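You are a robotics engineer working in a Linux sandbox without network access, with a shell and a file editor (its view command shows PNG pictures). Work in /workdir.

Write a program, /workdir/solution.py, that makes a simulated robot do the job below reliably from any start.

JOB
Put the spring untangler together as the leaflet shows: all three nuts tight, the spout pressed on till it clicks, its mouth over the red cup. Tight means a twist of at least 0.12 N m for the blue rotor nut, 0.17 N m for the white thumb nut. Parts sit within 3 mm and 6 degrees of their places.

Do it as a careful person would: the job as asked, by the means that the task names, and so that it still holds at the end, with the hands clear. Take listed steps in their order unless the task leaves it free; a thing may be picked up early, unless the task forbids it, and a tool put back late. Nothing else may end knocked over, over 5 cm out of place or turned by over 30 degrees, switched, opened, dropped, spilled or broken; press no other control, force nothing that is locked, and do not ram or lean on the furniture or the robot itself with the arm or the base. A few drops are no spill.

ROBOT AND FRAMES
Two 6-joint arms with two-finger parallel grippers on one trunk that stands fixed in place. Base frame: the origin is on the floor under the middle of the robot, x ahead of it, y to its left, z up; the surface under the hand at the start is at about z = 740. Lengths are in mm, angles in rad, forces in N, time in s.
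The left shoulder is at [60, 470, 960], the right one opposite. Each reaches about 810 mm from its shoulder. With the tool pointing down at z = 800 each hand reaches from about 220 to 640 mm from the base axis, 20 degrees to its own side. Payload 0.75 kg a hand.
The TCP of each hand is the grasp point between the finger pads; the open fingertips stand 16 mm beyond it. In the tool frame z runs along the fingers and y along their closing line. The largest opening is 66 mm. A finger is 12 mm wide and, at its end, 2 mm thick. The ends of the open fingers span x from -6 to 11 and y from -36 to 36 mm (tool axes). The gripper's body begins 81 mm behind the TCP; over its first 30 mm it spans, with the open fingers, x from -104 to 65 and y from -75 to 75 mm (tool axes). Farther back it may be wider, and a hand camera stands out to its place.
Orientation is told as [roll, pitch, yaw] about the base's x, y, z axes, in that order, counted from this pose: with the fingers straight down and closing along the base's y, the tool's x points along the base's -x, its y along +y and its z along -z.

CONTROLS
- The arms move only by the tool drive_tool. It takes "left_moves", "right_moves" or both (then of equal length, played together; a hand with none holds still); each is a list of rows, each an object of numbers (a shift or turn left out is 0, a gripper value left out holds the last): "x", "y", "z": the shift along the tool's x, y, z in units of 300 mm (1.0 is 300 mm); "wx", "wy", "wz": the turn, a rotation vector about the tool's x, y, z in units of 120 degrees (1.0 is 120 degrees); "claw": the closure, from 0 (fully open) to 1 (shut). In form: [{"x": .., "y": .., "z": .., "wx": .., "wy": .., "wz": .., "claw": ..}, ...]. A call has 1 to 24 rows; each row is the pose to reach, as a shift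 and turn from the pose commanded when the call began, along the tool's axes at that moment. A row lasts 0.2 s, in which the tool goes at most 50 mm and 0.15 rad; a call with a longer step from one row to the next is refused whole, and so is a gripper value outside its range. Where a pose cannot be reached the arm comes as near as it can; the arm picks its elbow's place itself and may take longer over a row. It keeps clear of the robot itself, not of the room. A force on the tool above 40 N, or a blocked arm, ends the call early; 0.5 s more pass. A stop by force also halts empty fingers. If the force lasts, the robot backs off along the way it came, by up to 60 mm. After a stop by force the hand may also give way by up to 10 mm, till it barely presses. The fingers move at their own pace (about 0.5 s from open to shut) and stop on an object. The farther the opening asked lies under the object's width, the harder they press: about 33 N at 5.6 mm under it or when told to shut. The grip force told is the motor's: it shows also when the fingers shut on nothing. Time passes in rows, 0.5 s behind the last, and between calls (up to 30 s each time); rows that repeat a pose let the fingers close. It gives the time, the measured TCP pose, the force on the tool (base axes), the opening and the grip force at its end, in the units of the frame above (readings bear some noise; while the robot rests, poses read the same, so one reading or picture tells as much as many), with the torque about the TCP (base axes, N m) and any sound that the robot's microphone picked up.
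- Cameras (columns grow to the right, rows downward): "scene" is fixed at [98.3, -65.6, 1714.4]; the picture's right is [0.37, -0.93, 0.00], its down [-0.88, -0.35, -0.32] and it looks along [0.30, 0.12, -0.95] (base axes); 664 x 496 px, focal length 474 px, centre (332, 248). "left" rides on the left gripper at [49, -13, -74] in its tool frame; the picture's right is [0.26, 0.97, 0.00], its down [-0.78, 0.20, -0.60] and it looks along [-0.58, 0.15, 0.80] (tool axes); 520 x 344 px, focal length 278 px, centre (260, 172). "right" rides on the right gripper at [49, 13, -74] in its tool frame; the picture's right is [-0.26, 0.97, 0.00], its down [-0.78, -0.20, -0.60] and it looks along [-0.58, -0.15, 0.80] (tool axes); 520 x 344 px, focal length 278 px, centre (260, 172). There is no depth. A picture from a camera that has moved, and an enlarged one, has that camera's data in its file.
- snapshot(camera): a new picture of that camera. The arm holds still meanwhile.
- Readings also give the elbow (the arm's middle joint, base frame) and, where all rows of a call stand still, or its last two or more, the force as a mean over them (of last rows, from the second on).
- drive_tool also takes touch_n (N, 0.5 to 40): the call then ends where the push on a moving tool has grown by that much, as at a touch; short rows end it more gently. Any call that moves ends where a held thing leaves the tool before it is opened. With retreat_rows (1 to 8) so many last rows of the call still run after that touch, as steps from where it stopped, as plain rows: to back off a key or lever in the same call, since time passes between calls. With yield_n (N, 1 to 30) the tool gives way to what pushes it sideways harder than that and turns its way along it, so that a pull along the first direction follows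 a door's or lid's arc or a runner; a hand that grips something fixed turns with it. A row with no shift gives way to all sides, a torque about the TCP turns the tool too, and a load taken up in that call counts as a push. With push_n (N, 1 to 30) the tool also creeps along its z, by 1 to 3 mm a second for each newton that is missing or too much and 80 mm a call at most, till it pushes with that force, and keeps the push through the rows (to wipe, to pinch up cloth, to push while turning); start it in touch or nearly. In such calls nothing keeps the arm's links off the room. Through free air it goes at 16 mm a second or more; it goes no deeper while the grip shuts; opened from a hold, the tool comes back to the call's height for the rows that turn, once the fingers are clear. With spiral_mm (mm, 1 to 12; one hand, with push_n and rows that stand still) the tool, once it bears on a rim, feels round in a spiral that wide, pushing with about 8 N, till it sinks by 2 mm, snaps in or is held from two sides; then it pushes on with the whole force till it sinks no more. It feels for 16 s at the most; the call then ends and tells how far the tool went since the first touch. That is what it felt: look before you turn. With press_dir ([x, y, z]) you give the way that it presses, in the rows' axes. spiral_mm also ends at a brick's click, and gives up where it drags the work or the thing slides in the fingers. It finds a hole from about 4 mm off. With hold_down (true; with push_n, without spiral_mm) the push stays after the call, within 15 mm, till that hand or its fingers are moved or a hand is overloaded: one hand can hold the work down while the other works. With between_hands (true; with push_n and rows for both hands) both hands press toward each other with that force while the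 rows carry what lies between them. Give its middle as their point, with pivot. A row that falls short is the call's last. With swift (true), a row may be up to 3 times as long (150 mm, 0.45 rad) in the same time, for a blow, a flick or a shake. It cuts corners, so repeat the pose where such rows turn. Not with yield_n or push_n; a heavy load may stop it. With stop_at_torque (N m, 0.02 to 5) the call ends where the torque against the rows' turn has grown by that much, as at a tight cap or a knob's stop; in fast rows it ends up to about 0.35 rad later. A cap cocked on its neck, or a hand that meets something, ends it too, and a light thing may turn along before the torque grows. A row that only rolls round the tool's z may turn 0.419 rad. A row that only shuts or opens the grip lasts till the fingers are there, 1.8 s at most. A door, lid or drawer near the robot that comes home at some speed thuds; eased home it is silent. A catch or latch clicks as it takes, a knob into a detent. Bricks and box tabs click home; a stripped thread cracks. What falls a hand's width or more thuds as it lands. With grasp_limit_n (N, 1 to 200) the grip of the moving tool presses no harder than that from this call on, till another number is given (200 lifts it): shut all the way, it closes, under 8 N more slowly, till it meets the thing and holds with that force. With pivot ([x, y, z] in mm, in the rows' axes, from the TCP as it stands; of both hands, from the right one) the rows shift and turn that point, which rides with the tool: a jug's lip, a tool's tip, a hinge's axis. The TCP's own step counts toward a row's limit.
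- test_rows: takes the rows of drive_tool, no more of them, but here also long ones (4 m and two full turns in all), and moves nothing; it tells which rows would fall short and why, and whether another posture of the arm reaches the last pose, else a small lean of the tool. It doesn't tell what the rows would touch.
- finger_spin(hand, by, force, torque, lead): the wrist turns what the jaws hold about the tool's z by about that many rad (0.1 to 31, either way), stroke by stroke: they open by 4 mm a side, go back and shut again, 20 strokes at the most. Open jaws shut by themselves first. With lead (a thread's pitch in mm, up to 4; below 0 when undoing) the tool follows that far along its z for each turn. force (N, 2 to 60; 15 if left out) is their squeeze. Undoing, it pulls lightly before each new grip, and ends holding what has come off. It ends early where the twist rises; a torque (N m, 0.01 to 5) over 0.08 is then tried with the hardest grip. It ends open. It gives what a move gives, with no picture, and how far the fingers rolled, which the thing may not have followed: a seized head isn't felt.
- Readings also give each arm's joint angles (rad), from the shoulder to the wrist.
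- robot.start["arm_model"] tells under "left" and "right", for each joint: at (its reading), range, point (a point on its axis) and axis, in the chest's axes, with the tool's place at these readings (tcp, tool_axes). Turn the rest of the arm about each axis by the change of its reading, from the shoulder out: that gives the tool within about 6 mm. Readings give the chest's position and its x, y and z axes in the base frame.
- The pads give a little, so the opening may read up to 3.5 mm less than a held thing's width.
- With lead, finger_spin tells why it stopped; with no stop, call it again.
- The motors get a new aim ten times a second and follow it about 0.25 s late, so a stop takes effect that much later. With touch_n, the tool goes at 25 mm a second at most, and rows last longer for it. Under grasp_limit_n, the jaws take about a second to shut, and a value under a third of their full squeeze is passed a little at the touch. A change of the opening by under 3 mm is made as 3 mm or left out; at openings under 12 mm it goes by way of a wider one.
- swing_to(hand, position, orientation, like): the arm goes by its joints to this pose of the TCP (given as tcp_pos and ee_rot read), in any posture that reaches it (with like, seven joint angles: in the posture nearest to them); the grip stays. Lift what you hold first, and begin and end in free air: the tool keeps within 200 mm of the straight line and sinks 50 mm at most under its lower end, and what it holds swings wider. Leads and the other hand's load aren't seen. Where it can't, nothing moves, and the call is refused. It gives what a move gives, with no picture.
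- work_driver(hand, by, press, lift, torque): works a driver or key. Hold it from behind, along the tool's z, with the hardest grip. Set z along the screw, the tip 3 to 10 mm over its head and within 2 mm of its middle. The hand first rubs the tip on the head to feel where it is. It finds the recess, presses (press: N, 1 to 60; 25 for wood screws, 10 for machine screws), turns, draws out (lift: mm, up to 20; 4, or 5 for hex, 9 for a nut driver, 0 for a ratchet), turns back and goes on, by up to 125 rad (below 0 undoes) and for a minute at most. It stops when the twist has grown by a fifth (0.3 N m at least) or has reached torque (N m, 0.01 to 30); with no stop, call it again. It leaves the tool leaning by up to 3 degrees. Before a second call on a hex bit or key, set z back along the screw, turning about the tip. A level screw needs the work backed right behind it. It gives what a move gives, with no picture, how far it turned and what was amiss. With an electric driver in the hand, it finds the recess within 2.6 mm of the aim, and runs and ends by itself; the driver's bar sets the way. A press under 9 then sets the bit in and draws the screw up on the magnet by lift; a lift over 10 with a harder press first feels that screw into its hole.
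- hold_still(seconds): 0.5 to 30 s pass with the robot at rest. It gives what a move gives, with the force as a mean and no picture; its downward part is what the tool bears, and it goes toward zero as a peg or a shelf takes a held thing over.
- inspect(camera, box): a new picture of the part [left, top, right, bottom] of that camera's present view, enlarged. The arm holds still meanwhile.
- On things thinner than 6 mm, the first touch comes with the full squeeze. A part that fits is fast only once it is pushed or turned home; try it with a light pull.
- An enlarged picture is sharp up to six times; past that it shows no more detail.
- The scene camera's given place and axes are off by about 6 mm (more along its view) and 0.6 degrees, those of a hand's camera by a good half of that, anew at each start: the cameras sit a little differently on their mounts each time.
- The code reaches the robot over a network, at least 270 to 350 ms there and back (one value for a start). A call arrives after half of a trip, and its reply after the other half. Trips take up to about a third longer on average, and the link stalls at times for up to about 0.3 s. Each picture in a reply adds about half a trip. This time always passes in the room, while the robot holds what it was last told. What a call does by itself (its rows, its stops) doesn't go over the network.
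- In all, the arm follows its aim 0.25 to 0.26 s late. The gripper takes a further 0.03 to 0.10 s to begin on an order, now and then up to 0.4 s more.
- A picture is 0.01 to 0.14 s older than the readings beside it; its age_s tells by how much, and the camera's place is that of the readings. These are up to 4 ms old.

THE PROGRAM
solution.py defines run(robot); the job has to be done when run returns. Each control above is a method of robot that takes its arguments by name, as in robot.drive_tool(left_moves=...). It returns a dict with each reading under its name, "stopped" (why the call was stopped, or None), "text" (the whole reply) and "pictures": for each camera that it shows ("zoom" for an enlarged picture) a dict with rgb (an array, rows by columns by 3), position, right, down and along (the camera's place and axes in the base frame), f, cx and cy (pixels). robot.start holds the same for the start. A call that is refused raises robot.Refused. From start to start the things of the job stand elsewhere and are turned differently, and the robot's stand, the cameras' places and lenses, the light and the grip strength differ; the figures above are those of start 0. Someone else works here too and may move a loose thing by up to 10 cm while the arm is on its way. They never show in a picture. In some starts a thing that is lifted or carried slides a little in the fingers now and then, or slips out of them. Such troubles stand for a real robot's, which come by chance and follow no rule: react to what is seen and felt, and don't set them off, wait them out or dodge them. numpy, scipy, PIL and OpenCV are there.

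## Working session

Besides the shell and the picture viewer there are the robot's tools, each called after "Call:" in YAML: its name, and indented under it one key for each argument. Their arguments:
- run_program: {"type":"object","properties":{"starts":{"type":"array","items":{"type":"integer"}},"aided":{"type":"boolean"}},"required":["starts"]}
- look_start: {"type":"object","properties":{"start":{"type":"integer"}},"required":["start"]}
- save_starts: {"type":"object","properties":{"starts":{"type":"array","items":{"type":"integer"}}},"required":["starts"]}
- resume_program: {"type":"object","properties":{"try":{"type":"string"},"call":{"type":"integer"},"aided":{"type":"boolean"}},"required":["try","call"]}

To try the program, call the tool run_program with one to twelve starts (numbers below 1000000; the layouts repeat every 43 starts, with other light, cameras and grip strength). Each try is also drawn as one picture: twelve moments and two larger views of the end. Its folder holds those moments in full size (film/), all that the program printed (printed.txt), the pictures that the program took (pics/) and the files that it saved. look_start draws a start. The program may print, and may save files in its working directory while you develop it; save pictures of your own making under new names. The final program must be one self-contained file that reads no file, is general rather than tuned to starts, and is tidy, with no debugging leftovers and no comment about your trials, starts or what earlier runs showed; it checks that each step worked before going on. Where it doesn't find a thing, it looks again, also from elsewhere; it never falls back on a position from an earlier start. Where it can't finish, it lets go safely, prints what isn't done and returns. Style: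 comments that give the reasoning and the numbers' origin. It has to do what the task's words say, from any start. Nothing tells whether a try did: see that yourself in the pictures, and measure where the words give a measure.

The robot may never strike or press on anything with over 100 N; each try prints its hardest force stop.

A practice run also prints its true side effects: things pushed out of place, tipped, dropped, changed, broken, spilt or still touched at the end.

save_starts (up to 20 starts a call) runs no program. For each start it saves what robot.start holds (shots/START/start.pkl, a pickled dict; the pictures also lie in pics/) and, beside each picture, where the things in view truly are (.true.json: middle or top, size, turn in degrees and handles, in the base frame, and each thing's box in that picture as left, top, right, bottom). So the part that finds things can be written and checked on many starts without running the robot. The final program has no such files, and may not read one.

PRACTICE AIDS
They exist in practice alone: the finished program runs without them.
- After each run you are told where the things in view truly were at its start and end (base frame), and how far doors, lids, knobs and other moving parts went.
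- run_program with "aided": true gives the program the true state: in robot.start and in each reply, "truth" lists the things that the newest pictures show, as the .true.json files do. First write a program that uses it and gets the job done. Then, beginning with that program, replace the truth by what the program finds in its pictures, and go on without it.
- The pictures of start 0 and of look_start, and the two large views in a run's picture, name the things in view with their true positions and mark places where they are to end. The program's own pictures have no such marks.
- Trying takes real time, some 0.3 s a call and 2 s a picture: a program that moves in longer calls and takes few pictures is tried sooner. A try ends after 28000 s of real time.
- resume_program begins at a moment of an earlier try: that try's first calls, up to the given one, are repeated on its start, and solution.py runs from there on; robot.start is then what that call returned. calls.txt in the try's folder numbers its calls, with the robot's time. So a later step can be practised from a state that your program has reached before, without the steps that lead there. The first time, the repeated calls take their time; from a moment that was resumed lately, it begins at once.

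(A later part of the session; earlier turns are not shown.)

Call:
run_program:
  starts: [94,65,110,102,50,101,108,87,103,3,22,11]

```text
start 94: the program ran to its end; ended at 1801 s after 1024 calls; force stops 5, the hardest at 43 N; side effects: unt base on the floor; picture: runs/038_start94/film.png
truly, at the start (base frame, mm): untangler base middle [468.0, 113.0, 823.0], turned 87.0 degrees; orange rotor middle [239.0, 152.0, 748.0], turned 90.0 degrees; clear drum middle [518.0, 300.0, 775.0], turned -96.0 degrees; black drum lid middle [362.0, 296.0, 751.0], turned 169.0 degrees; red catch cup middle [295.0, -141.0, 764.0], turned -56.0 degrees; yellow funnel middle [511.0, -147.0, 778.0], turned 130.0 degrees; blue rotor nut middle [275.0, -11.0, 747.0], turned 7.0 degrees; white thumb nut middle [363.0, -102.0, 747.0], turned 64.0 degrees; white thumb nut middle [349.0, 183.0, 747.0], turned 176.0 degrees; grey outlet spout middle [334.0, 97.0, 749.0], turned 91.0 degrees; peg board middle [524.0, -104.0, 759.0], turned -90.0 degrees; brass thumb nut middle [413.0, -233.0, 747.0], turned -90.0 degrees; red spacer middle [473.0, -235.0, 750.0], turned -90.0 degrees; return spring middle [530.0, -235.0, 762.0], turned -90.0 degrees; ram bar middle [350.0, -290.0, 747.0], turned -90.0 degrees; brass thumb nut middle [413.0, -293.0, 747.0], turned -90.0 degrees
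truly, at the end (base frame, mm): untangler base middle [223.0, 438.0, 83.0], turned 42.0 degrees; clear drum middle [198.0, 416.0, 107.0], turned 110.0 degrees; black drum lid middle [197.0, 415.0, 153.0], turned 42.0 degrees; yellow funnel middle [511.0, -147.0, 778.0], turned 130.0 degrees; white thumb nut middle [232.0, 377.0, 157.0], turned 77.0 degrees; white thumb nut middle [163.0, 454.0, 157.0], turned 165.0 degrees; grey outlet spout middle [239.0, 453.0, 167.0], turned 42.0 degrees; black ball knob middle [280.0, -440.0, 753.0], turned -90.0 degrees; steel lever middle [280.0, -293.0, 754.0], turned 180.0 degrees; brass die middle [350.0, -440.0, 751.0], turned -90.0 degrees; ram bar middle [350.0, -290.0, 747.0], turned -90.0 degrees; brass thumb nut middle [413.0, -293.0, 747.0], turned -90.0 degrees; blue bridge middle [332.0, -610.0, 765.0], turned -90.0 degrees; brass thumb nut middle [413.0, -233.0, 747.0], turned -90.0 degrees; red spacer middle [473.0, -290.0, 750.0], turned -90.0 degrees; red spacer middle [473.0, -235.0, 750.0], turned -90.0 degrees
[1024 t1801] END at step 11 of 14

start 65: the program ran to its end; ended at 2160 s after 1326 calls; force stops 0; side effects: none; picture: runs/038_start65/film.png
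truly, at the start (base frame, mm): untangler base middle [531.0, -39.0, 823.0], turned -88.0 degrees; orange rotor middle [386.0, 49.0, 748.0], turned -90.0 degrees; clear drum middle [564.0, 169.0, 775.0], turned 120.0 degrees; black drum lid middle [338.0, 182.0, 751.0], turned -78.0 degrees; red catch cup middle [316.0, -199.0, 764.0], turned -17.0 degrees; yellow funnel middle [659.0, -296.0, 757.0], turned 82.0 degrees; blue rotor nut middle [374.0, -49.0, 747.0], turned 7.0 degrees; white thumb nut middle [283.0, -76.0, 747.0], turned -72.0 degrees; white thumb nut middle [364.0, -116.0, 747.0], turned -178.0 degrees; grey outlet spout middle [379.0, 65.0, 758.0], turned -102.0 degrees; brass thumb nut middle [463.0, -333.0, 747.0], turned -90.0 degrees; ram bar middle [400.0, -390.0, 747.0], turned -90.0 degrees; steel lever middle [330.0, -393.0, 754.0], turned 180.0 degrees; red spacer middle [523.0, -335.0, 750.0], turned -90.0 degrees; brass thumb nut middle [463.0, -393.0, 747.0], turned -90.0 degrees; peg board middle [579.0, -237.0, 759.0], turned -78.0 degrees
truly, at the end (base frame, mm): untangler base middle [385.0, -158.0, 823.0], turned -118.0 degrees; orange rotor middle [401.0, -128.0, 829.0], turned -118.0 degrees; clear drum middle [401.0, -128.0, 847.0], turned 49.0 degrees; black drum lid middle [402.0, -128.0, 893.0], turned -118.0 degrees; red catch cup middle [359.0, -208.0, 836.0], turned 41.0 degrees; yellow funnel middle [410.0, -112.0, 913.0], turned 152.0 degrees; blue rotor nut middle [401.0, -128.0, 844.0], turned -78.0 degrees; white thumb nut middle [355.0, -104.0, 897.0], turned -179.0 degrees; grey outlet spout middle [376.0, -177.0, 907.0], turned -118.0 degrees; steel lever middle [330.0, -393.0, 754.0], turned 180.0 degrees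; black ball knob middle [330.0, -540.0, 753.0], turned -90.0 degrees; ram bar middle [400.0, -390.0, 747.0], turned -90.0 degrees; brass die middle [400.0, -540.0, 751.0], turned -90.0 degrees; brass thumb nut middle [463.0, -393.0, 747.0], turned -90.0 degrees; brass thumb nut middle [463.0, -333.0, 747.0], turned -90.0 degrees; red spacer middle [523.0, -390.0, 750.0], turned -90.0 degrees
[1326 t2160] END at step 14 of 14

start 110: the program ran to its end; ended at 2574 s after 1483 calls; force stops 0; side effects: none; picture: runs/038_start110/film.png
truly, at the start (base frame, mm): untangler base middle [499.0, -6.0, 823.0], turned 118.0 degrees; orange rotor middle [331.0, 79.0, 748.0], turned -85.0 degrees; clear drum middle [516.0, 177.0, 775.0], turned -64.0 degrees; black drum lid middle [373.0, 174.0, 751.0], turned -91.0 degrees; red catch cup middle [370.0, -241.0, 764.0], turned 12.0 degrees; yellow funnel middle [553.0, -183.0, 778.0], turned 22.0 degrees; blue rotor nut middle [328.0, -176.0, 747.0], turned 44.0 degrees; white thumb nut middle [308.0, 0.0, 747.0], turned 83.0 degrees; white thumb nut middle [286.0, -276.0, 747.0], turned -92.0 degrees; grey outlet spout middle [299.0, -106.0, 749.0], turned 114.0 degrees; peg board middle [496.0, -184.0, 759.0], turned -92.0 degrees; steel lever middle [330.0, -393.0, 754.0], turned 180.0 degrees; brass thumb nut middle [463.0, -333.0, 747.0], turned -90.0 degrees; ram bar middle [400.0, -390.0, 747.0], turned -90.0 degrees; leaflet middle [753.0, 12.0, 873.0], turned -88.0 degrees; brass thumb nut middle [463.0, -393.0, 747.0], turned -90.0 degrees
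truly, at the end (base frame, mm): untangler base middle [356.0, 123.0, 823.0], turned 119.0 degrees; orange rotor middle [373.0, 94.0, 829.0], turned 14.0 degrees; clear drum middle [372.0, 94.0, 847.0], turned -78.0 degrees; black drum lid middle [373.0, 93.0, 893.0], turned 119.0 degrees; red catch cup middle [328.0, 175.0, 836.0], turned -66.0 degrees; yellow funnel middle [381.0, 77.0, 913.0], turned 65.0 degrees; blue rotor nut middle [373.0, 93.0, 844.0], turned 103.0 degrees; white thumb nut middle [327.0, 68.0, 897.0], turned -89.0 degrees; white thumb nut middle [418.0, 118.0, 897.0], turned 73.0 degrees; grey outlet spout middle [346.0, 142.0, 907.0], turned 119.0 degrees; steel lever middle [330.0, -393.0, 754.0], turned 180.0 degrees; black ball knob middle [330.0, -540.0, 753.0], turned -90.0 degrees; ram bar middle [400.0, -390.0, 747.0], turned -90.0 degrees; brass die middle [400.0, -540.0, 751.0], turned -90.0 degrees; brass thumb nut middle [463.0, -393.0, 747.0], turned -90.0 degrees; brass thumb nut middle [463.0, -333.0, 747.0], turned -90.0 degrees
[1483 t2573] END at step 14 of 14

start 102: the program ran to its end; ended at 1689 s after 997 calls; force stops 0; side effects: none; picture: runs/038_start102/film.png
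truly, at the start (base frame, mm): untangler base middle [517.0, -8.0, 823.0], turned -148.0 degrees; orange rotor middle [289.0, 42.0, 748.0], turned -95.0 degrees; clear drum middle [565.0, 173.0, 775.0], turned -85.0 degrees; black drum lid middle [441.0, 197.0, 751.0], turned -179.0 degrees; red catch cup middle [292.0, -239.0, 764.0], turned -179.0 degrees; yellow funnel middle [482.0, -181.0, 766.0], turned -102.0 degrees; blue rotor nut middle [351.0, 33.0, 747.0], turned -96.0 degrees; white thumb nut middle [278.0, -67.0, 747.0], turned -70.0 degrees; white thumb nut middle [378.0, -256.0, 747.0], turned 121.0 degrees; grey outlet spout middle [333.0, -116.0, 749.0], turned -124.0 degrees; peg board middle [558.0, -204.0, 759.0], turned -89.0 degrees; brass thumb nut middle [463.0, -333.0, 747.0], turned -90.0 degrees; red spacer middle [523.0, -335.0, 750.0], turned -90.0 degrees; ram bar middle [400.0, -390.0, 747.0], turned -90.0 degrees; brass thumb nut middle [463.0, -393.0, 747.0], turned -90.0 degrees; steel lever middle [330.0, -393.0, 754.0], turned 180.0 degrees
truly, at the end (base frame, mm): untangler base middle [376.0, -115.0, 823.0], turned -142.0 degrees; orange rotor middle [402.0, -94.0, 829.0], turned -157.0 degrees; clear drum middle [403.0, -93.0, 847.0], turned -165.0 degrees; black drum lid middle [403.0, -94.0, 893.0], turned -142.0 degrees; red catch cup middle [331.0, -150.0, 836.0], turned -142.0 degrees; yellow funnel middle [417.0, -83.0, 913.0], turned -80.0 degrees; white thumb nut middle [371.0, -53.0, 897.0], turned 96.0 degrees; white thumb nut middle [434.0, -135.0, 897.0], turned -154.0 degrees; grey outlet spout middle [358.0, -128.0, 907.0], turned -143.0 degrees; steel lever middle [330.0, -393.0, 754.0], turned 180.0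 degrees; black ball knob middle [330.0, -540.0, 753.0], turned -90.0 degrees; ram bar middle [400.0, -390.0, 747.0], turned -90.0 degrees; brass die middle [400.0, -540.0, 751.0], turned -90.0 degrees; brass thumb nut middle [463.0, -393.0, 747.0], turned -90.0 degrees; brass thumb nut middle [463.0, -333.0, 747.0], turned -90.0 degrees; red spacer middle [523.0, -390.0, 750.0], turned -90.0 degrees
[997 t1689] END at step 14 of 14

start 50: the program ran to its end; ended at 1613 s after 890 calls; force stops 0; side effects: none; picture: runs/038_start50/film.png
truly, at the start (base frame, mm): untangler base middle [502.0, -8.0, 823.0], turned 117.0 degrees; orange rotor middle [350.0, 72.0, 748.0], turned -98.0 degrees; clear drum middle [555.0, 177.0, 775.0], turned -109.0 degrees; black drum lid middle [405.0, 175.0, 751.0], turned -90.0 degrees; red catch cup middle [403.0, -179.0, 764.0], turned 0.0 degrees; yellow funnel middle [322.0, -178.0, 766.0], turned -117.0 degrees; blue rotor nut middle [341.0, 245.0, 747.0], turned 87.0 degrees; white thumb nut middle [298.0, -41.0, 747.0], turned -73.0 degrees; white thumb nut middle [372.0, -30.0, 747.0], turned 110.0 degrees; grey outlet spout middle [574.0, -252.0, 757.0], turned -17.0 degrees; peg board middle [551.0, -198.0, 759.0], turned -78.0 degrees; brass thumb nut middle [463.0, -333.0, 747.0], turned -90.0 degrees; ram bar middle [400.0, -390.0, 747.0], turned -90.0 degrees; red spacer middle [523.0, -335.0, 750.0], turned -90.0 degrees; steel lever middle [330.0, -393.0, 754.0], turned 180.0 degrees; brass thumb nut middle [463.0, -393.0, 747.0], turned -90.0 degrees
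truly, at the end (base frame, mm): untangler base middle [378.0, 127.0, 823.0], turned 116.0 degrees; orange rotor middle [393.0, 96.0, 829.0], turned -169.0 degrees; clear drum middle [393.0, 96.0, 847.0], turned -142.0 degrees; black drum lid middle [394.0, 97.0, 893.0], turned 116.0 degrees; red catch cup middle [353.0, 179.0, 836.0], turned 118.0 degrees; yellow funnel middle [402.0, 80.0, 913.0], turned 148.0 degrees; blue rotor nut middle [393.0, 96.0, 844.0], turned 39.0 degrees; white thumb nut middle [346.0, 74.0, 897.0], turned -49.0 degrees; white thumb nut middle [440.0, 119.0, 897.0], turned -33.0 degrees; grey outlet spout middle [369.0, 147.0, 907.0], turned 115.0 degrees; steel lever middle [330.0, -393.0, 754.0], turned 180.0 degrees; black ball knob middle [330.0, -540.0, 753.0], turned -90.0 degrees; ram bar middle [400.0, -390.0, 747.0], turned -90.0 degrees; brass die middle [400.0, -540.0, 751.0], turned -90.0 degrees; brass thumb nut middle [463.0, -393.0, 747.0], turned -90.0 degrees; brass thumb nut middle [463.0, -333.0, 747.0], turned -90.0 degrees
[890 t1613] END at step 14 of 14

start 101: the program ran to its end; ended at 1825 s after 989 calls; force stops 0; side effects: none; picture: runs/038_start101/film.png
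truly, at the start (base frame, mm): untangler base middle [460.0, -64.0, 823.0], turned -90.0 degrees; orange rotor middle [287.0, 30.0, 748.0], turned -30.0 degrees; clear drum middle [547.0, 111.0, 775.0], turned -67.0 degrees; black drum lid middle [389.0, 140.0, 751.0], turned -95.0 degrees; red catch cup middle [325.0, -61.0, 764.0], turned 45.0 degrees; yellow funnel middle [335.0, -184.0, 766.0], turned 66.0 degrees; blue rotor nut middle [581.0, -104.0, 747.0], turned 126.0 degrees; white thumb nut middle [258.0, -216.0, 747.0], turned 104.0 degrees; white thumb nut middle [232.0, -295.0, 747.0], turned -98.0 degrees; grey outlet spout middle [427.0, -201.0, 749.0], turned -137.0 degrees; peg board middle [485.0, -251.0, 759.0], turned -90.0 degrees; brass thumb nut middle [413.0, -383.0, 747.0], turned -90.0 degrees; red spacer middle [473.0, -385.0, 750.0], turned -90.0 degrees; return spring middle [530.0, -385.0, 762.0], turned -90.0 degrees; brass thumb nut middle [413.0, -443.0, 747.0], turned -90.0 degrees; ram bar middle [350.0, -440.0, 747.0], turned -90.0 degrees
truly, at the end (base frame, mm): untangler base middle [402.0, 79.0, 823.0], turned -60.0 degrees; orange rotor middle [385.0, 109.0, 829.0], turned -165.0 degrees; clear drum middle [385.0, 109.0, 847.0], turned -116.0 degrees; black drum lid middle [385.0, 109.0, 893.0], turned -60.0 degrees; red catch cup middle [431.0, 30.0, 836.0], turned -46.0 degrees; yellow funnel middle [377.0, 124.0, 913.0], turned 82.0 degrees; blue rotor nut middle [385.0, 109.0, 844.0], turned -70.0 degrees; white thumb nut middle [430.0, 135.0, 897.0], turned 126.0 degrees; white thumb nut middle [340.0, 83.0, 897.0], turned 6.0 degrees; grey outlet spout middle [413.0, 60.0, 907.0], turned -60.0 degrees; steel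 lever middle [280.0, -443.0, 754.0], turned -180.0 degrees; ram bar middle [350.0, -440.0, 747.0], turned -90.0 degrees; brass thumb nut middle [413.0, -383.0, 747.0], turned -90.0 degrees; brass thumb nut middle [413.0, -443.0, 747.0], turned -90.0 degrees; black ball knob middle [280.0, -590.0, 753.0], turned -90.0 degrees; brass die middle [350.0, -590.0, 751.0], turned -90.0 degrees
[989 t1825] END at step 14 of 14

start 108: the program ran to its end; ended at 2019 s after 1154 calls; force stops 0; side effects: none; picture: runs/038_start108/film.png
truly, at the start (base frame, mm): untangler base middle [531.0, -38.0, 823.0], turned -88.0 degrees; orange rotor middle [386.0, 49.0, 748.0], turned -90.0 degrees; clear drum middle [564.0, 170.0, 775.0], turned 120.0 degrees; black drum lid middle [338.0, 182.0, 751.0], turned -78.0 degrees; red catch cup middle [316.0, -199.0, 764.0], turned -17.0 degrees; yellow funnel middle [660.0, -296.0, 757.0], turned 82.0 degrees; blue rotor nut middle [374.0, -49.0, 747.0], turned 7.0 degrees; white thumb nut middle [283.0, -76.0, 747.0], turned -72.0 degrees; white thumb nut middle [364.0, -115.0, 747.0], turned -178.0 degrees; grey outlet spout middle [379.0, 65.0, 758.0], turned -102.0 degrees; brass thumb nut middle [463.0, -333.0, 747.0], turned -90.0 degrees; steel lever middle [330.0, -393.0, 754.0], turned -180.0 degrees; ram bar middle [400.0, -390.0, 747.0], turned -90.0 degrees; red spacer middle [523.0, -335.0, 750.0], turned -90.0 degrees; peg board middle [579.0, -237.0, 759.0], turned -78.0 degrees; brass thumb nut middle [463.0, -393.0, 747.0], turned -90.0 degrees
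truly, at the end (base frame, mm): untangler base middle [379.0, -167.0, 823.0], turned -117.0 degrees; orange rotor middle [394.0, -137.0, 829.0], turned 78.0 degrees; clear drum middle [394.0, -137.0, 847.0], turned 10.0 degrees; black drum lid middle [395.0, -136.0, 893.0], turned -117.0 degrees; red catch cup middle [353.0, -218.0, 836.0], turned -11.0 degrees; yellow funnel middle [403.0, -120.0, 913.0], turned -164.0 degrees; blue rotor nut middle [395.0, -137.0, 844.0], turned 40.0 degrees; white thumb nut middle [349.0, -113.0, 897.0], turned -179.0 degrees; white thumb nut middle [441.0, -161.0, 897.0], turned -38.0 degrees; grey outlet spout middle [369.0, -186.0, 907.0], turned -117.0 degrees; steel lever middle [330.0, -393.0, 754.0], turned -180.0 degrees; black ball knob middle [330.0, -540.0, 753.0], turned -90.0 degrees; ram bar middle [400.0, -390.0, 747.0], turned -90.0 degrees; brass die middle [400.0, -540.0, 751.0], turned -90.0 degrees; brass thumb nut middle [463.0, -393.0, 747.0], turned -90.0 degrees; brass thumb nut middle [463.0, -333.0, 747.0], turned -90.0 degrees
[1154 t2019] END at step 14 of 14

start 87: the program ran to its end; ended at 1708 s after 978 calls; force stops 0; side effects: none; picture: runs/038_start87/film.png
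truly, at the start (base frame, mm): untangler base middle [509.0, 28.0, 823.0], turned -103.0 degrees; orange rotor middle [313.0, 43.0, 748.0], turned 139.0 degrees; clear drum middle [512.0, 197.0, 775.0], turned -76.0 degrees; black drum lid middle [321.0, 164.0, 751.0], turned 96.0 degrees; red catch cup middle [393.0, -166.0, 764.0], turned -169.0 degrees; yellow funnel middle [576.0, -138.0, 766.0], turned 179.0 degrees; blue rotor nut middle [394.0, 42.0, 747.0], turned -60.0 degrees; white thumb nut middle [231.0, -199.0, 747.0], turned 34.0 degrees; white thumb nut middle [332.0, -125.0, 747.0], turned -126.0 degrees; grey outlet spout middle [293.0, -50.0, 749.0], turned 37.0 degrees; brass thumb nut middle [413.0, -283.0, 747.0], turned -90.0 degrees; peg board middle [509.0, -160.0, 759.0], turned -76.0 degrees; ram bar middle [350.0, -340.0, 747.0], turned -90.0 degrees; steel lever middle [280.0, -343.0, 754.0], turned 180.0 degrees; leaflet middle [739.0, 56.0, 873.0], turned -92.0 degrees; red spacer middle [473.0, -285.0, 750.0], turned -90.0 degrees
truly, at the end (base frame, mm): untangler base middle [419.0, 116.0, 823.0], turned -70.0 degrees; orange rotor middle [407.0, 148.0, 829.0], turned -175.0 degrees; clear drum middle [407.0, 148.0, 847.0], turned -112.0 degrees; black drum lid middle [408.0, 147.0, 893.0], turned -70.0 degrees; red catch cup middle [438.0, 62.0, 836.0], turned -39.0 degrees; yellow funnel middle [402.0, 164.0, 913.0], turned 169.0 degrees; blue rotor nut middle [407.0, 148.0, 844.0], turned -130.0 degrees; white thumb nut middle [358.0, 131.0, 897.0], turned 173.0 degrees; white thumb nut middle [456.0, 165.0, 897.0], turned 49.0 degrees; grey outlet spout middle [426.0, 95.0, 907.0], turned -72.0 degrees; steel lever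 middle [280.0, -343.0, 754.0], turned 180.0 degrees; black ball knob middle [280.0, -490.0, 753.0], turned -90.0 degrees; ram bar middle [350.0, -340.0, 747.0], turned -90.0 degrees; brass die middle [350.0, -490.0, 751.0], turned -90.0 degrees; brass thumb nut middle [413.0, -343.0, 747.0], turned -90.0 degrees; brass thumb nut middle [413.0, -283.0, 747.0], turned -90.0 degrees
[978 t1708] END at step 14 of 14

start 103: the program ran to its end; ended at 1679 s after 903 calls; force stops 0; side effects: none; picture: runs/038_start103/film.png
truly, at the start (base frame, mm): untangler base middle [483.0, 49.0, 823.0], turned 81.0 degrees; orange rotor middle [309.0, 105.0, 748.0], turned 123.0 degrees; clear drum middle [529.0, 256.0, 775.0], turned -22.0 degrees; black drum lid middle [359.0, 237.0, 751.0], turned -98.0 degrees; red catch cup middle [367.0, -75.0, 764.0], turned 90.0 degrees; yellow funnel middle [270.0, -165.0, 766.0], turned 135.0 degrees; blue rotor nut middle [351.0, -170.0, 747.0], turned 177.0 degrees; white thumb nut middle [353.0, -2.0, 747.0], turned -60.0 degrees; white thumb nut middle [238.0, 100.0, 747.0], turned 75.0 degrees; grey outlet spout middle [559.0, -198.0, 755.0], turned -117.0 degrees; peg board middle [493.0, -169.0, 759.0], turned -77.0 degrees; brass thumb nut middle [413.0, -283.0, 747.0], turned -90.0 degrees; red spacer middle [473.0, -285.0, 750.0], turned -90.0 degrees; return spring middle [530.0, -285.0, 762.0], turned -90.0 degrees; ram bar middle [350.0, -340.0, 747.0], turned -90.0 degrees; brass thumb nut middle [413.0, -343.0, 747.0], turned -90.0 degrees
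truly, at the end (base frame, mm): untangler base middle [388.0, 159.0, 823.0], turned 104.0 degrees; clear drum middle [396.0, 126.0, 847.0], turned -82.0 degrees; black drum lid middle [396.0, 126.0, 893.0], turned 104.0 degrees; red catch cup middle [374.0, 215.0, 836.0], turned 90.0 degrees; yellow funnel middle [401.0, 109.0, 913.0], turned 179.0 degrees; white thumb nut middle [447.0, 138.0, 897.0], turned 149.0 degrees; white thumb nut middle [346.0, 113.0, 897.0], turned -103.0 degrees; grey outlet spout middle [382.0, 181.0, 907.0], turned 105.0 degrees; steel lever middle [280.0, -343.0, 754.0], turned -180.0 degrees; black ball knob middle [280.0, -490.0, 753.0], turned -90.0 degrees; ram bar middle [350.0, -340.0, 747.0], turned -90.0 degrees; brass die middle [350.0, -490.0, 751.0], turned -90.0 degrees; brass thumb nut middle [413.0, -343.0, 747.0], turned -90.0 degrees; brass thumb nut middle [413.0, -283.0, 747.0], turned -90.0 degrees; red spacer middle [473.0, -340.0, 750.0], turned -90.0 degrees; red spacer middle [473.0, -285.0, 750.0], turned -90.0 degrees
[903 t1679] END at step 14 of 14

start 3: the program ran to its end; ended at 1968 s after 1116 calls; force stops 0; side effects: none; picture: runs/038_start3/film.png
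truly, at the start (base frame, mm): untangler base middle [548.0, -30.0, 823.0], turned -77.0 degrees; orange rotor middle [383.0, 46.0, 748.0], turned -52.0 degrees; clear drum middle [591.0, 152.0, 775.0], turned -38.0 degrees; black drum lid middle [408.0, 200.0, 751.0], turned -145.0 degrees; red catch cup middle [382.0, -255.0, 764.0], turned 0.0 degrees; yellow funnel middle [357.0, -46.0, 766.0], turned -4.0 degrees; blue rotor nut middle [427.0, -74.0, 747.0], turned -57.0 degrees; white thumb nut middle [354.0, -182.0, 747.0], turned 20.0 degrees; white thumb nut middle [402.0, -175.0, 747.0], turned 119.0 degrees; grey outlet spout middle [351.0, 54.0, 758.0], turned 167.0 degrees; brass thumb nut middle [463.0, -333.0, 747.0], turned -90.0 degrees; peg board middle [535.0, -201.0, 759.0], turned -90.0 degrees; ram bar middle [400.0, -390.0, 747.0], turned -90.0 degrees; steel lever middle [330.0, -393.0, 754.0], turned 180.0 degrees; red spacer middle [523.0, -335.0, 750.0], turned -90.0 degrees; brass thumb nut middle [463.0, -393.0, 747.0], turned -90.0 degrees
truly, at the end (base frame, mm): untangler base middle [450.0, 121.0, 823.0], turned -49.0 degrees; orange rotor middle [428.0, 147.0, 829.0], turned -154.0 degrees; clear drum middle [429.0, 147.0, 847.0], turned -77.0 degrees; black drum lid middle [428.0, 147.0, 893.0], turned -49.0 degrees; red catch cup middle [487.0, 77.0, 836.0], turned 152.0 degrees; yellow funnel middle [417.0, 160.0, 913.0], turned -155.0 degrees; white thumb nut middle [467.0, 181.0, 897.0], turned -107.0 degrees; white thumb nut middle [388.0, 113.0, 897.0], turned -116.0 degrees; grey outlet spout middle [465.0, 105.0, 907.0], turned -48.0 degrees; steel lever middle [330.0, -393.0, 754.0], turned 180.0 degrees; black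 ball knob middle [330.0, -540.0, 753.0], turned -90.0 degrees; ram bar middle [400.0, -390.0, 747.0], turned -90.0 degrees; brass die middle [400.0, -540.0, 751.0], turned -90.0 degrees; brass thumb nut middle [463.0, -393.0, 747.0], turned -90.0 degrees; brass thumb nut middle [463.0, -333.0, 747.0], turned -90.0 degrees; red spacer middle [523.0, -390.0, 750.0], turned -90.0 degrees
[1116 t1968] END at step 14 of 14

start 22: the program ran to its end; ended at 1842 s after 1060 calls; force stops 0; side effects: none; picture: runs/038_start22/film.png
truly, at the start (base frame, mm): untangler base middle [531.0, -39.0, 823.0], turned -88.0 degrees; orange rotor middle [386.0, 49.0, 748.0], turned -90.0 degrees; clear drum middle [564.0, 169.0, 775.0], turned 120.0 degrees; black drum lid middle [338.0, 182.0, 751.0], turned -78.0 degrees; red catch cup middle [316.0, -199.0, 764.0], turned -17.0 degrees; yellow funnel middle [659.0, -296.0, 757.0], turned 82.0 degrees; blue rotor nut middle [374.0, -49.0, 747.0], turned 7.0 degrees; white thumb nut middle [283.0, -76.0, 747.0], turned -72.0 degrees; white thumb nut middle [364.0, -116.0, 747.0], turned -178.0 degrees; grey outlet spout middle [379.0, 65.0, 758.0], turned -102.0 degrees; brass thumb nut middle [463.0, -333.0, 747.0], turned -90.0 degrees; steel lever middle [330.0, -393.0, 754.0], turned 180.0 degrees; ram bar middle [400.0, -390.0, 747.0], turned -90.0 degrees; red spacer middle [523.0, -335.0, 750.0], turned -90.0 degrees; peg board middle [579.0, -237.0, 759.0], turned -78.0 degrees
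truly, at the end (base frame, mm): untangler base middle [383.0, -163.0, 823.0], turned -114.0 degrees; orange rotor middle [397.0, -132.0, 829.0], turned -114.0 degrees; clear drum middle [397.0, -133.0, 847.0], turned 46.0 degrees; black drum lid middle [396.0, -132.0, 893.0], turned -114.0 degrees; red catch cup middle [359.0, -215.0, 836.0], turned -5.0 degrees; yellow funnel middle [403.0, -115.0, 913.0], turned 112.0 degrees; blue rotor nut middle [397.0, -132.0, 844.0], turned -18.0 degrees; white thumb nut middle [349.0, -111.0, 897.0], turned 144.0 degrees; white thumb nut middle [444.0, -153.0, 897.0], turned -73.0 degrees; grey outlet spout middle [373.0, -183.0, 907.0], turned -114.0 degrees; steel lever middle [330.0, -393.0, 754.0], turned 180.0 degrees; black ball knob middle [330.0, -540.0, 753.0], turned -90.0 degrees; ram bar middle [400.0, -390.0, 747.0], turned -90.0 degrees; brass die middle [400.0, -540.0, 751.0], turned -90.0 degrees; brass thumb nut middle [463.0, -393.0, 747.0], turned -90.0 degrees; brass thumb nut middle [463.0, -333.0, 747.0], turned -90.0 degrees
[1060 t1842] END at step 14 of 14

start 11: the program ran to its end; ended at 1877 s after 1013 calls; force stops 0; side effects: none; picture: runs/038_start11/film.png
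truly, at the start (base frame, mm): untangler base middle [480.0, -1.0, 823.0], turned 89.0 degrees; orange rotor middle [354.0, -66.0, 748.0], turned -76.0 degrees; clear drum middle [499.0, 172.0, 775.0], turned -143.0 degrees; black drum lid middle [284.0, 118.0, 751.0], turned 11.0 degrees; red catch cup middle [262.0, -205.0, 764.0], turned -34.0 degrees; yellow funnel middle [620.0, -189.0, 758.0], turned 140.0 degrees; blue rotor nut middle [363.0, -154.0, 747.0], turned -127.0 degrees; white thumb nut middle [379.0, 58.0, 747.0], turned 134.0 degrees; white thumb nut middle [348.0, -204.0, 747.0], turned 160.0 degrees; grey outlet spout middle [334.0, -48.0, 758.0], turned -17.0 degrees; peg board middle [528.0, -194.0, 759.0], turned -73.0 degrees; brass thumb nut middle [413.0, -383.0, 747.0], turned -90.0 degrees; red spacer middle [473.0, -385.0, 750.0], turned -90.0 degrees; ram bar middle [350.0, -440.0, 747.0], turned -90.0 degrees
truly, at the end (base frame, mm): untangler base middle [364.0, -63.0, 823.0], turned 79.0 degrees; orange rotor middle [358.0, -96.0, 829.0], turned -177.0 degrees; clear drum middle [358.0, -96.0, 847.0], turned 127.0 degrees; black drum lid middle [358.0, -96.0, 893.0], turned 79.0 degrees; red catch cup middle [376.0, -5.0, 836.0], turned -105.0 degrees; yellow funnel middle [354.0, -113.0, 913.0], turned -147.0 degrees; blue rotor nut middle [357.0, -96.0, 844.0], turned -78.0 degrees; white thumb nut middle [408.0, -106.0, 897.0], turned -175.0 degrees; white thumb nut middle [306.0, -86.0, 897.0], turned 134.0 degrees; grey outlet spout middle [369.0, -41.0, 907.0], turned 79.0 degrees; steel lever middle [280.0, -443.0, 754.0], turned 180.0 degrees; ram bar middle [350.0, -440.0, 747.0], turned -90.0 degrees; brass thumb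 nut middle [413.0, -383.0, 747.0], turned -90.0 degrees; brass thumb nut middle [413.0, -443.0, 747.0], turned -90.0 degrees; black ball knob middle [280.0, -590.0, 753.0], turned -90.0 degrees; brass die middle [350.0, -590.0, 751.0], turned -90.0 degrees
[1013 t1877] END at step 14 of 14
```

```bash
cd /workdir && grep -v "peck\|seat\|turned\|tighten\|stroke\|press " runs/038_start94/log.txt | cut -c1-200; tail -30 runs/038_start94/log.txt | cut -c1-200 | head -0
```

```text
[0 t0] STEP 0 calibrate the cameras on the base
[85 t145] calibrated on 1 + 16 + 16 views, which miss by 0.9 to 4.8 standard deviations
[86 t145] STEP 1 find the parts
[175 t243] STEP 2 draw the base into reach
[175 t243]   moving the lid with the left hand
[198 t292]   moving the white nut with the left hand
[227 t343]   moving the spout with the left hand
[252 t388]   moving the rotor with the left hand
[276 t427]   drawing the base by [-82.  57.] mm with the left hand
[292 t449]   drawn [4.27 0.47] 6.270411430689266 [ 2.75  1.25 -0.76] [10.5 -6.7 -8. ] True
[296 t453]   drawn [ 0.98 -5.64] 8.285353920158546 [ 3.85  2.98 -1.06] [14.3 -8.3 -5.1] True
[300 t458]   drawn [ -3.08 -12.35] 10.607395990964548 [ 4.84  4.67 -1.  ] [13.8 -8.5 -6.4] True
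[308 t475] STEP 3 put the rotor on
[348 t536] STEP 4 screw the blue nut tight
[497 t840] STEP 5 put the drum on
[531 t891] STEP 6 put the lid on
[577 t962] STEP 7 run the first white nut down
[649 t1118] STEP 8 screw the second white nut tight
[649 t1118]   moving the white nut with the right hand
[764 t1366] STEP 9 screw the first white nut tight
[790 t1424] STEP 10 put the cup in its dish
[851 t1518]   passing the spout to the left hand
[899 t1587]   the spout hasn't clicked
[906 t1599]   the spout is fast where it is
[936 t1657]   the left arm was stopped: stopped in row 5 (left hand): the force on the tool passed its limit at 40 N (the readings are from after the stop); the commanded pose is now the measured one
[941 t1666]   the left arm was stopped: stopped in row 5 (left hand): the force on the tool passed its limit at 40 N (the readings are from after the stop); the commanded pose is now the measured one
[942 t1673]   the left arm was stopped: stopped in row 18 (left hand): the force on the tool passed its limit at 43 N (the readings are from after the stop); the commanded pose is now the measured one
[1020 t1780]   the base is nowhere to be seen
[1023 t1798]   the spout has slipped out of the fingers
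[1024 t1801] END at step 11 of 14
```

View /workdir/runs/038_start94/film.png

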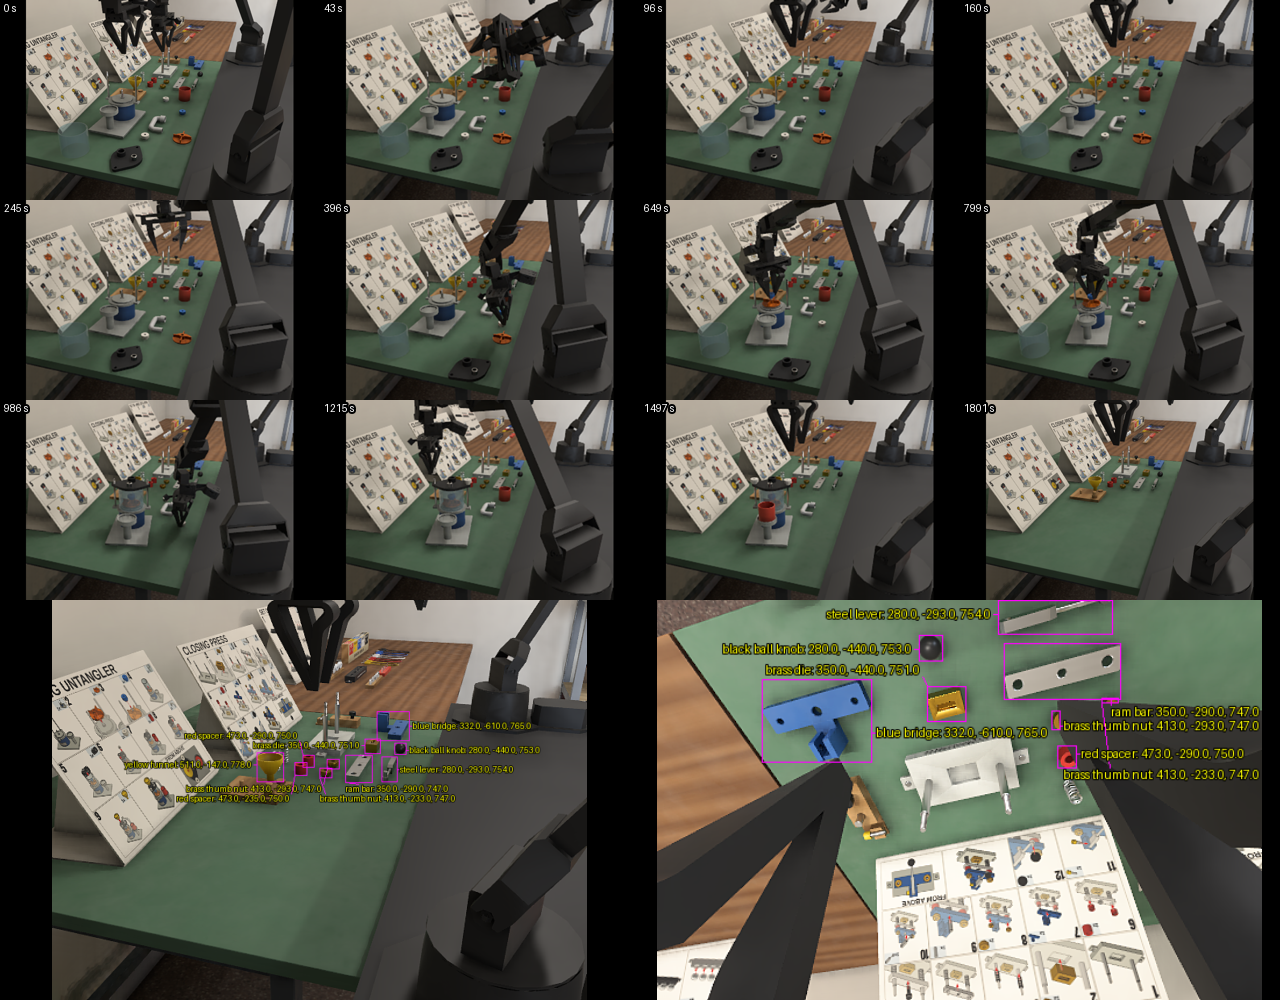

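```bash
cd /workdir && awk -F'[][]' '$2>=872 && $2<=945' runs/038_start94/trace.txt | cut -c1-230
```

```text
[872]    fit spout left f444 e0.81 p0.86 a0.49 n47 [0.18 1.09 0.82] [ 1.69 -1.35 -0.35] [ 292.26   10.82 1032.1 ] 0.1s
[873] drive r 14 [ 247.5 -399.6 1100.8] F [4.  2.7 2.4] M [-0.03 -0.16 -0.01] o 34.7 0.1  
[874] drive l 13 [409.3 138.5 955.7] F [ 0.2 -1.2  2. ] M [0.04 0.14 0.  ] o 14.1 32.6  
[875]    fit base left f486 e0.69 p0.79 a0.55 n392 [-0.14  0.49 -0.14] [-0.07  0.   -0.33] [414.77 116.67 740.1 ] 0.2s
[876]    fit spout left f440 e0.83 p0.77 a0.65 n47 [0.12 0.65 0.54] [ 0.76 -0.36  0.28] [408.89 137.18 919.76] 0.1s
[877] drive l 4 [408.6 141.  943.4] F [ 4.2 -2.9  1.8] M [ 0.07  0.17 -0.01] o 14.1 33.6  
[878]    fit spout left f439 e0.89 p0.76 a0.63 n49 [ 0.08 -0.05  0.62] [-0.28 -0.04 -0.27] [409.14 139.93 907.75] 0.1s
[879]    fit base left f470 e0.62 p0.73 a0.47 n403 [ 0.04 -0.18 -0.15] [-0.08  0.02  0.01] [414.9  116.79 740.09] 0.2s
[880] drive l 1 [408.9 141.7 939.9] F [-0.5  0.7  1.4] M [-0.02 -0.02  0.02] o 14.1 33.3  
[881] drive l 1 [408.7 141.5 936.5] F [-1.6  1.3  0.9] M [ 0.16  0.12 -0.03] o 14.1 32.8  
[882] drive l 1 [408.8 141.  941.1] F [ 6.2 -4.8 -0.7] M [0.07 0.1  0.01] o 14.1 33.1  
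[883] drive l 1 [408.8 141.  941.3] F [ 5.6 -4.7  0.3] M [ 0.1   0.09 -0.01] o 14.1 33.0  
[884] drive l 1 [409.  140.8 941.5] F [ 6.9 -5.3 -0.2] M [ 0.15  0.07 -0.07] o 14.1 32.8  
[885] drive l 1 [409.2 141.  941.6] F [ 4.3 -3.6  0.1] M [ 0.06 -0.05  0.01] o 14.1 33.2  
[885]    home True 6
[886] drive l 2 [409.7 141.2 938.8] F [-4.2  3.1  1.5] M [-0.03  0.08  0.03] o 14.1 33.0  
[887] drive l 2 [409.7 141.3 938.7] F [-3.1  2.   4.5] M [0.08 0.18 0.02] o 14.1 32.9  
[888] drive l 2 [408.9 141.5 934.1] F [-1.1  1.7  1.6] M [ 0.1   0.18 -0.03] o 14.1 33.0  
[889] drive l 5 [409.  141.1 928. ] F [ 0.4  0.7 10.4] M [0.24 0.39 0.03] o 14.1 32.9  
[890]    fit spout left f439 e0.90 p0.74 a0.61 n49 [0.57 0.81 0.06] [ 0.8  -0.74  0.07] [408.32 140.65 892.21] 0.1s
[890] #   peck 0 [ 0.45  0.53  1.97  0.85 -0.58 -0.2 ]
[891] drive l 2 [408.5 141.8 927.3] F [-1.5 -0.3 14.1] M [-0.19 -0.06  0.11] o 14.1 32.6  
[891] #   press 8 [-1.5 -0.3 14.1] [ 1.41  0.86  1.24  0.01 -0.02 -0.  ]
[892] drive l 1 [408.5 141.9 927.3] F [ 4.4 -4.4 22.1] M [-0.05  0.29  0.07] o 14.1 32.6  
[892] #   press 12 [ 4.4 -4.4 22.1] [ 1.65  0.75  1.22  0.01 -0.02 -0.  ]
[893] drive l 2 [408.3 141.9 927.2] F [-0.6 -1.8 19.3] M [-0.37 -0.07  0.17] o 14.1 33.3  
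[893] #   press 16 [-0.6 -1.8 19.3] [ 1.97  0.72  1.19  0.   -0.03 -0.01]
[894] drive l 2 [408.3 142.  927. ] F [ 2.2 -3.7 29. ] M [-0.15  0.19  0.09] o 14.1 33.2  
[894] #   press 20 [ 2.2 -3.7 29. ] [ 2.28  0.23  0.97 -0.01 -0.03 -0.02]
[895] drive l 2 [408.2 141.9 926.7] F [-1.3 -0.9 29.9] M [-0.31  0.02  0.09] o 14.1 33.0  
[895] #   press 24 [-1.3 -0.9 29.9] [ 2.64 -0.12  0.73 -0.02 -0.05 -0.03]
[896] drive l 2 [408.1 142.  926.4] F [ 7.  -8.  34.6] M [-0.2   0.13  0.09] o 14.2 32.7  
[896] #   press 28 [ 7.  -8.  34.6] [ 3.01 -0.43  0.41 -0.03 -0.05 -0.04]
[897] drive l 1 [407.8 142.2 926.2] F [ 3.8 -6.3 32. ] M [-0.33 -0.08  0.08] o 14.2 33.6  
[897] #   press 32 [ 3.8 -6.3 32. ] [ 3.47 -0.54  0.2  -0.04 -0.06 -0.04]
[898] drive l 1 [407.2 142.3 923.3] F [-1.3  1.1  0. ] M [ 0.04  0.19 -0.03] o 14.2 33.2  stopped in row 1 (left hand): the force on the tool passed its limit at 40 N (the readings are from after the stop); the commanded pose is n
[898]    TEXT stops so far: 1, the hardest at 40 N | stopped in row 1 (left hand): the force on the tool passed its limit at 40 N (the readings are from after the stop); the commanded pose is now the measured one
[899] drive l 1 [407.2 142.3 923.3] F [0.3 0.1 0.6] M [-0.01  0.18 -0.03] o 14.2 33.1  
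[899]    TEXT stops so far: 1, the hardest at 40 N
[899] #   the spout hasn't clicked
[900] drive l 1 [407.2 142.3 923.3] F [-1.2  0.2 -0.2] M [-0.03  0.27 -0.01] o 14.2 32.6  
[900]    TEXT stops so far: 1, the hardest at 40 N
[901] drive l 5 [403.4 146.8 923.8] F [ -0.9  -0.8 -12.7] M [-0.18  0.02  0.03] o 14.1 33.2  
[901]    TEXT stops so far: 1, the hardest at 40 N
[902] drive l 7 [400.9 149.7 926.7] F [ -4.    3.  -16.1] M [ 0.01 -0.04 -0.01] o 14.1 33.5  
[902]    TEXT stops so far: 1, the hardest at 40 N
[903] drive l 2 [402.2 153.2 924.9] F [-1.5  4.6  4.9] M [-0.3   0.03 -0.01] o 14.1 33.3  
[903]    TEXT stops so far: 1, the hardest at 40 N
[904] drive l 2 [402.7 154.4 924. ] F [ 1.6 -1.1  1. ] M [ 0.08  0.15 -0.03] o 29.0 0.1 {'grasp_limit_n': 200} 
[904]    TEXT stops so far: 1, the hardest at 40 N
[905] drive l 6 [398.8 155.1 941.1] F [ 1.2 -1.1 -4.9] M [-0.05 -0.16 -0.01] o 29.0 0.1  
[905]    TEXT stops so far: 1, the hardest at 40 N
[906] drive l 5 [396.6 159.9 971.7] F [ 1.2 -0.7 -4.1] M [-0.07 -0.17  0.  ] o 29.0 0.2  
[906]    TEXT stops so far: 1, the hardest at 40 N
[906] #   the spout is fast where it is
[907] drive l 15 [ 249.   399.6 1102.9] F [ 4.5 -1.8  3. ] M [-0.13 -0.14 -0.04] o 29.0 0.1  
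[907]    TEXT stops so far: 1, the hardest at 40 N
[908]    fit base scene f1817 e0.58 p0.71 a0.18 n1480 [ 5.18  1.5  -3.58] [-0.29  0.43 -0.43] [412.22 121.55 736.66] 0.5s
[909]    fit spout scene f4071 e0.56 p0.96 a0.41 n142 [ 0.1  -0.9  -1.19] [0.5  4.66 0.72] [401.63 153.48 889.89] 0.1s
[910]    fit funnel scene f4076 e0.24 p0.29 a0.08 n314 [ 1.89 -1.51  3.59] [0.03 0.02 0.  ] [ 508.93 -171.07  743.59] 0.2s
[911] drive r 24 [ 404.9 -284.  1018.8] F [-2.7 -2.6  0.5] M [-0.07  0.16 -0.08] o 34.7 0.0  
[911]    TEXT stops so far: 1, the hardest at 40 N
[912] drive r 14 [ 429.4 -172.7  968.4] F [-2.8 -4.  -0.3] M [-0.07  0.09 -0.15] o 34.7 0.2  
[912]    TEXT stops so far: 1, the hardest at 40 N
[913]    fit funnel right f1147 e0.44 p1.00 a0.24 n244 [ 6.32 18.5   2.04] [-0.14 -0.33 -0.  ] [ 513.36 -151.06  742.04] 0.3s
[914]    fit funnel right f798 e0.93 p0.97 a0.86 n272 [ 2.2  19.04 13.09] [-0.1  -0.41  0.  ] [ 509.24 -150.52  753.09] 0.2s
[915] drive l 2 [ 247.4  400.9 1101.8] F [0.2 0.2 1.1] M [ 0.02 -0.05 -0.01] o 29.0 0.1 {'grasp_limit_n': 200} 
[915]    TEXT stops so far: 1, the hardest at 40 N
[916] drive r 24 [ 350.9 -348.3 1053.3] F [ 2.   2.2 -1.6] M [-0.02 -0.14  0.05] o 34.7 0.0  
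[916]    TEXT stops so far: 1, the hardest at 40 N
[917] drive r 14 [ 248.6 -401.2 1101.6] F [3.3 1.9 2.3] M [ 0.06 -0.16  0.04] o 34.7 0.1  
[917]    TEXT stops so far: 1, the hardest at 40 N
[918] drive l 15 [400.9 160.9 977.6] F [-6.   5.1 -1.9] M [0.15 0.09 0.01] o 29.0 0.1  
[918]    TEXT stops so far: 1, the hardest at 40 N
[919] drive l 2 [401.1 160.6 977.7] F [-2.1  1.  -0.3] M [ 0.   -0.06 -0.02] o 65.9 0.1  
[919]    TEXT stops so far: 1, the hardest at 40 N
[921]    fit spout left f625 e0.73 p1.00 a0.58 n80 [ 1.91 -0.85  2.15] [1.2  5.67 1.55] [401.32 154.85 893.42] 0.3s
[922] drive l 2 [401.2 160.6 977.7] F [-2.1  0.9 -0.1] M [-0.01 -0.05  0.01] o 29.0 0.0  
[922]    TEXT stops so far: 1, the hardest at 40 N
[923] drive l 5 [402.  159.6 950.5] F [ 7.4 -7.4 -1.3] M [ 0.17  0.11 -0.01] o 29.0 0.0  
[923]    TEXT stops so far: 1, the hardest at 40 N
[923]    home True 0
[924]    fit spout left f582 e0.77 p1.00 a0.45 n73 [ 0.27  0.04 -0.55] [-0.24  0.6  -0.2 ] [401.18 155.14 893.06] 0.3s
[925] drive l 6 [404.  157.1 929.3] F [0.1 0.1 2.1] M [ 0.13  0.05 -0.05] o 29.0 0.1  
[925]    TEXT stops so far: 1, the hardest at 40 N
[926] drive l 1 [401.3 156.2 927.9] F [ 1.3 -0.6  1.1] M [-0.06 -0.19  0.03] o 29.0 0.1  
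[926]    TEXT stops so far: 1, the hardest at 40 N
[927] drive l 1 [400.4 158.  927.4] F [ 3.1 -2.  -1.9] M [-0.11 -0.04  0.02] o 29.0 0.1  
[927]    TEXT stops so far: 1, the hardest at 40 N
[928] drive l 1 [401.6 157.2 928.6] F [ 4.9 -4.8 -2.1] M [ 0.13  0.05 -0.03] o 29.0 0.1  
[928]    TEXT stops so far: 1, the hardest at 40 N
[928]    home True 3
[929] drive l 2 [401.7 157.1 929.4] F [ 3.9 -3.7 -0.4] M [ 0.11  0.04 -0.02] o 13.9 32.7 {'grasp_limit_n': 200} 
[929]    TEXT stops so far: 1, the hardest at 40 N
[930] drive l 5 [398.  161.9 930.5] F [ -7.6   4.3 -14.7] M [-0.09 -0.12 -0.01] o 13.9 32.8  
[930]    TEXT stops so far: 1, the hardest at 40 N
[931] drive l 7 [397.3 162.8 934.6] F [ -1.3   2.  -21.2] M [ 0.21  0.12 -0.04] o 13.9 32.7  
[931]    TEXT stops so far: 1, the hardest at 40 N
[932] drive l 7 [396.7 161.8 945.5] F [ -0.8   1.1 -24. ] M [ 0.08 -0.21 -0.02] o 14.1 32.8  
[932]    TEXT stops so far: 1, the hardest at 40 N
[933]    fit spout left f435 e0.89 p0.80 a0.60 n47 [-0.58  0.31 -0.98] [-0.74  0.48 -0.36] [394.7  161.18 908.69] 0.1s
[934] drive l 3 [403.8 145.6 941.8] F [-11.6  10.1  -7.8] M [ 0.27  0.17 -0.07] o 13.9 33.3  
[934]    TEXT stops so far: 1, the hardest at 40 N
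[935]    fit base left f486 e0.24 p0.53 a0.11 n390 [0.1  0.06 0.06] [-0.01 -0.01 -0.21] [414.74 116.91 740.3 ] 0.5s
[936] drive l 16 [386.8 166.8 929.4] F [-7.7  4.5  1.2] M [ 0.09 -0.04  0.13] o 14.2 32.7  stopped in row 5 (left hand): the force on the tool passed its limit at 40 N (the readings are from after the stop); the commanded pose is 
[936]    TEXT stops so far: 2, the hardest at 40 N | stopped in row 5 (left hand): the force on the tool passed its limit at 40 N (the readings are from after the stop); the commanded pose is now the measured one
[936] #   the left arm was stopped: stopped in row 5 (left hand): the force on the tool passed its limit at 40 N (the readings are from after the stop); the commanded pose is now the measured one
[937] drive l 1 [386.9 167.  929.4] F [-8.9  6.6  0.3] M [ 0.03 -0.14  0.1 ] o 14.2 32.9  
[937]    TEXT stops so far: 2, the hardest at 40 N
[938] drive l 5 [388.6 172.  933.3] F [ -6.5   5.1 -19.9] M [-0.05 -0.18 -0.01] o 14.2 32.8  
[938]    TEXT stops so far: 2, the hardest at 40 N
[939] drive l 7 [389.4 171.9 939.8] F [ -3.8   3.7 -21.8] M [ 0.05 -0.3  -0.01] o 14.2 32.9  
[939]    TEXT stops so far: 2, the hardest at 40 N
[940] drive l 5 [388.1 171.9 944.2] F [  2.   -1.  -19.9] M [ 0.23 -0.08 -0.07] o 14.2 32.4  
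[940]    TEXT stops so far: 2, the hardest at 40 N
[941] drive l 15 [377.6 198.7 930.9] F [-10.7   7.7  -1.3] M [ 0.07 -0.2   0.12] o 14.4 33.1  stopped in row 5 (left hand): the force on the tool passed its limit at 40 N (the readings are from after the stop); the commanded pose 
[941]    TEXT stops so far: 3, the hardest at 40 N | stopped in row 5 (left hand): the force on the tool passed its limit at 40 N (the readings are from after the stop); the commanded pose is now the measured one
[941] #   the left arm was stopped: stopped in row 5 (left hand): the force on the tool passed its limit at 40 N (the readings are from after the stop); the commanded pose is now the measured one
[942] drive l 21 [373.  293.  923.9] F [-1.3  0.  -7.5] M [-0.51 -0.6  -0.02] o 18.9 33.0  stopped in row 18 (left hand): the force on the tool passed its limit at 43 N (the readings are from after the stop); the commanded pose is
[942]    TEXT stops so far: 4, the hardest at 43 N | stopped in row 18 (left hand): the force on the tool passed its limit at 43 N (the readings are from after the stop); the commanded pose is now the measured one
[942] #   the left arm was stopped: stopped in row 18 (left hand): the force on the tool passed its limit at 43 N (the readings are from after the stop); the commanded pose is now the measured one
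[943] drive l 12 [ 249.3  399.1 1091.1] F [  2.1  -1.6 -23.1] M [-0.37 -0.36  0.  ] o 14.7 32.7  
[943]    TEXT stops so far: 4, the hardest at 43 N
[944]    fit base scene f1817 e0.20 p0.11 a0.11 n1617 [-0.75 -2.53  1.39] [-0.46  0.33  1.92] [417.47 116.66 741.63] 0.3s
[945]    fit funnel scene f4071 e0.66 p0.00 a0.33 n315 [-0.85 -0.6   0.59] [ 0.  -0.2 -0. ] [ 508.69 -150.95  751.9 ] 0.2s
```

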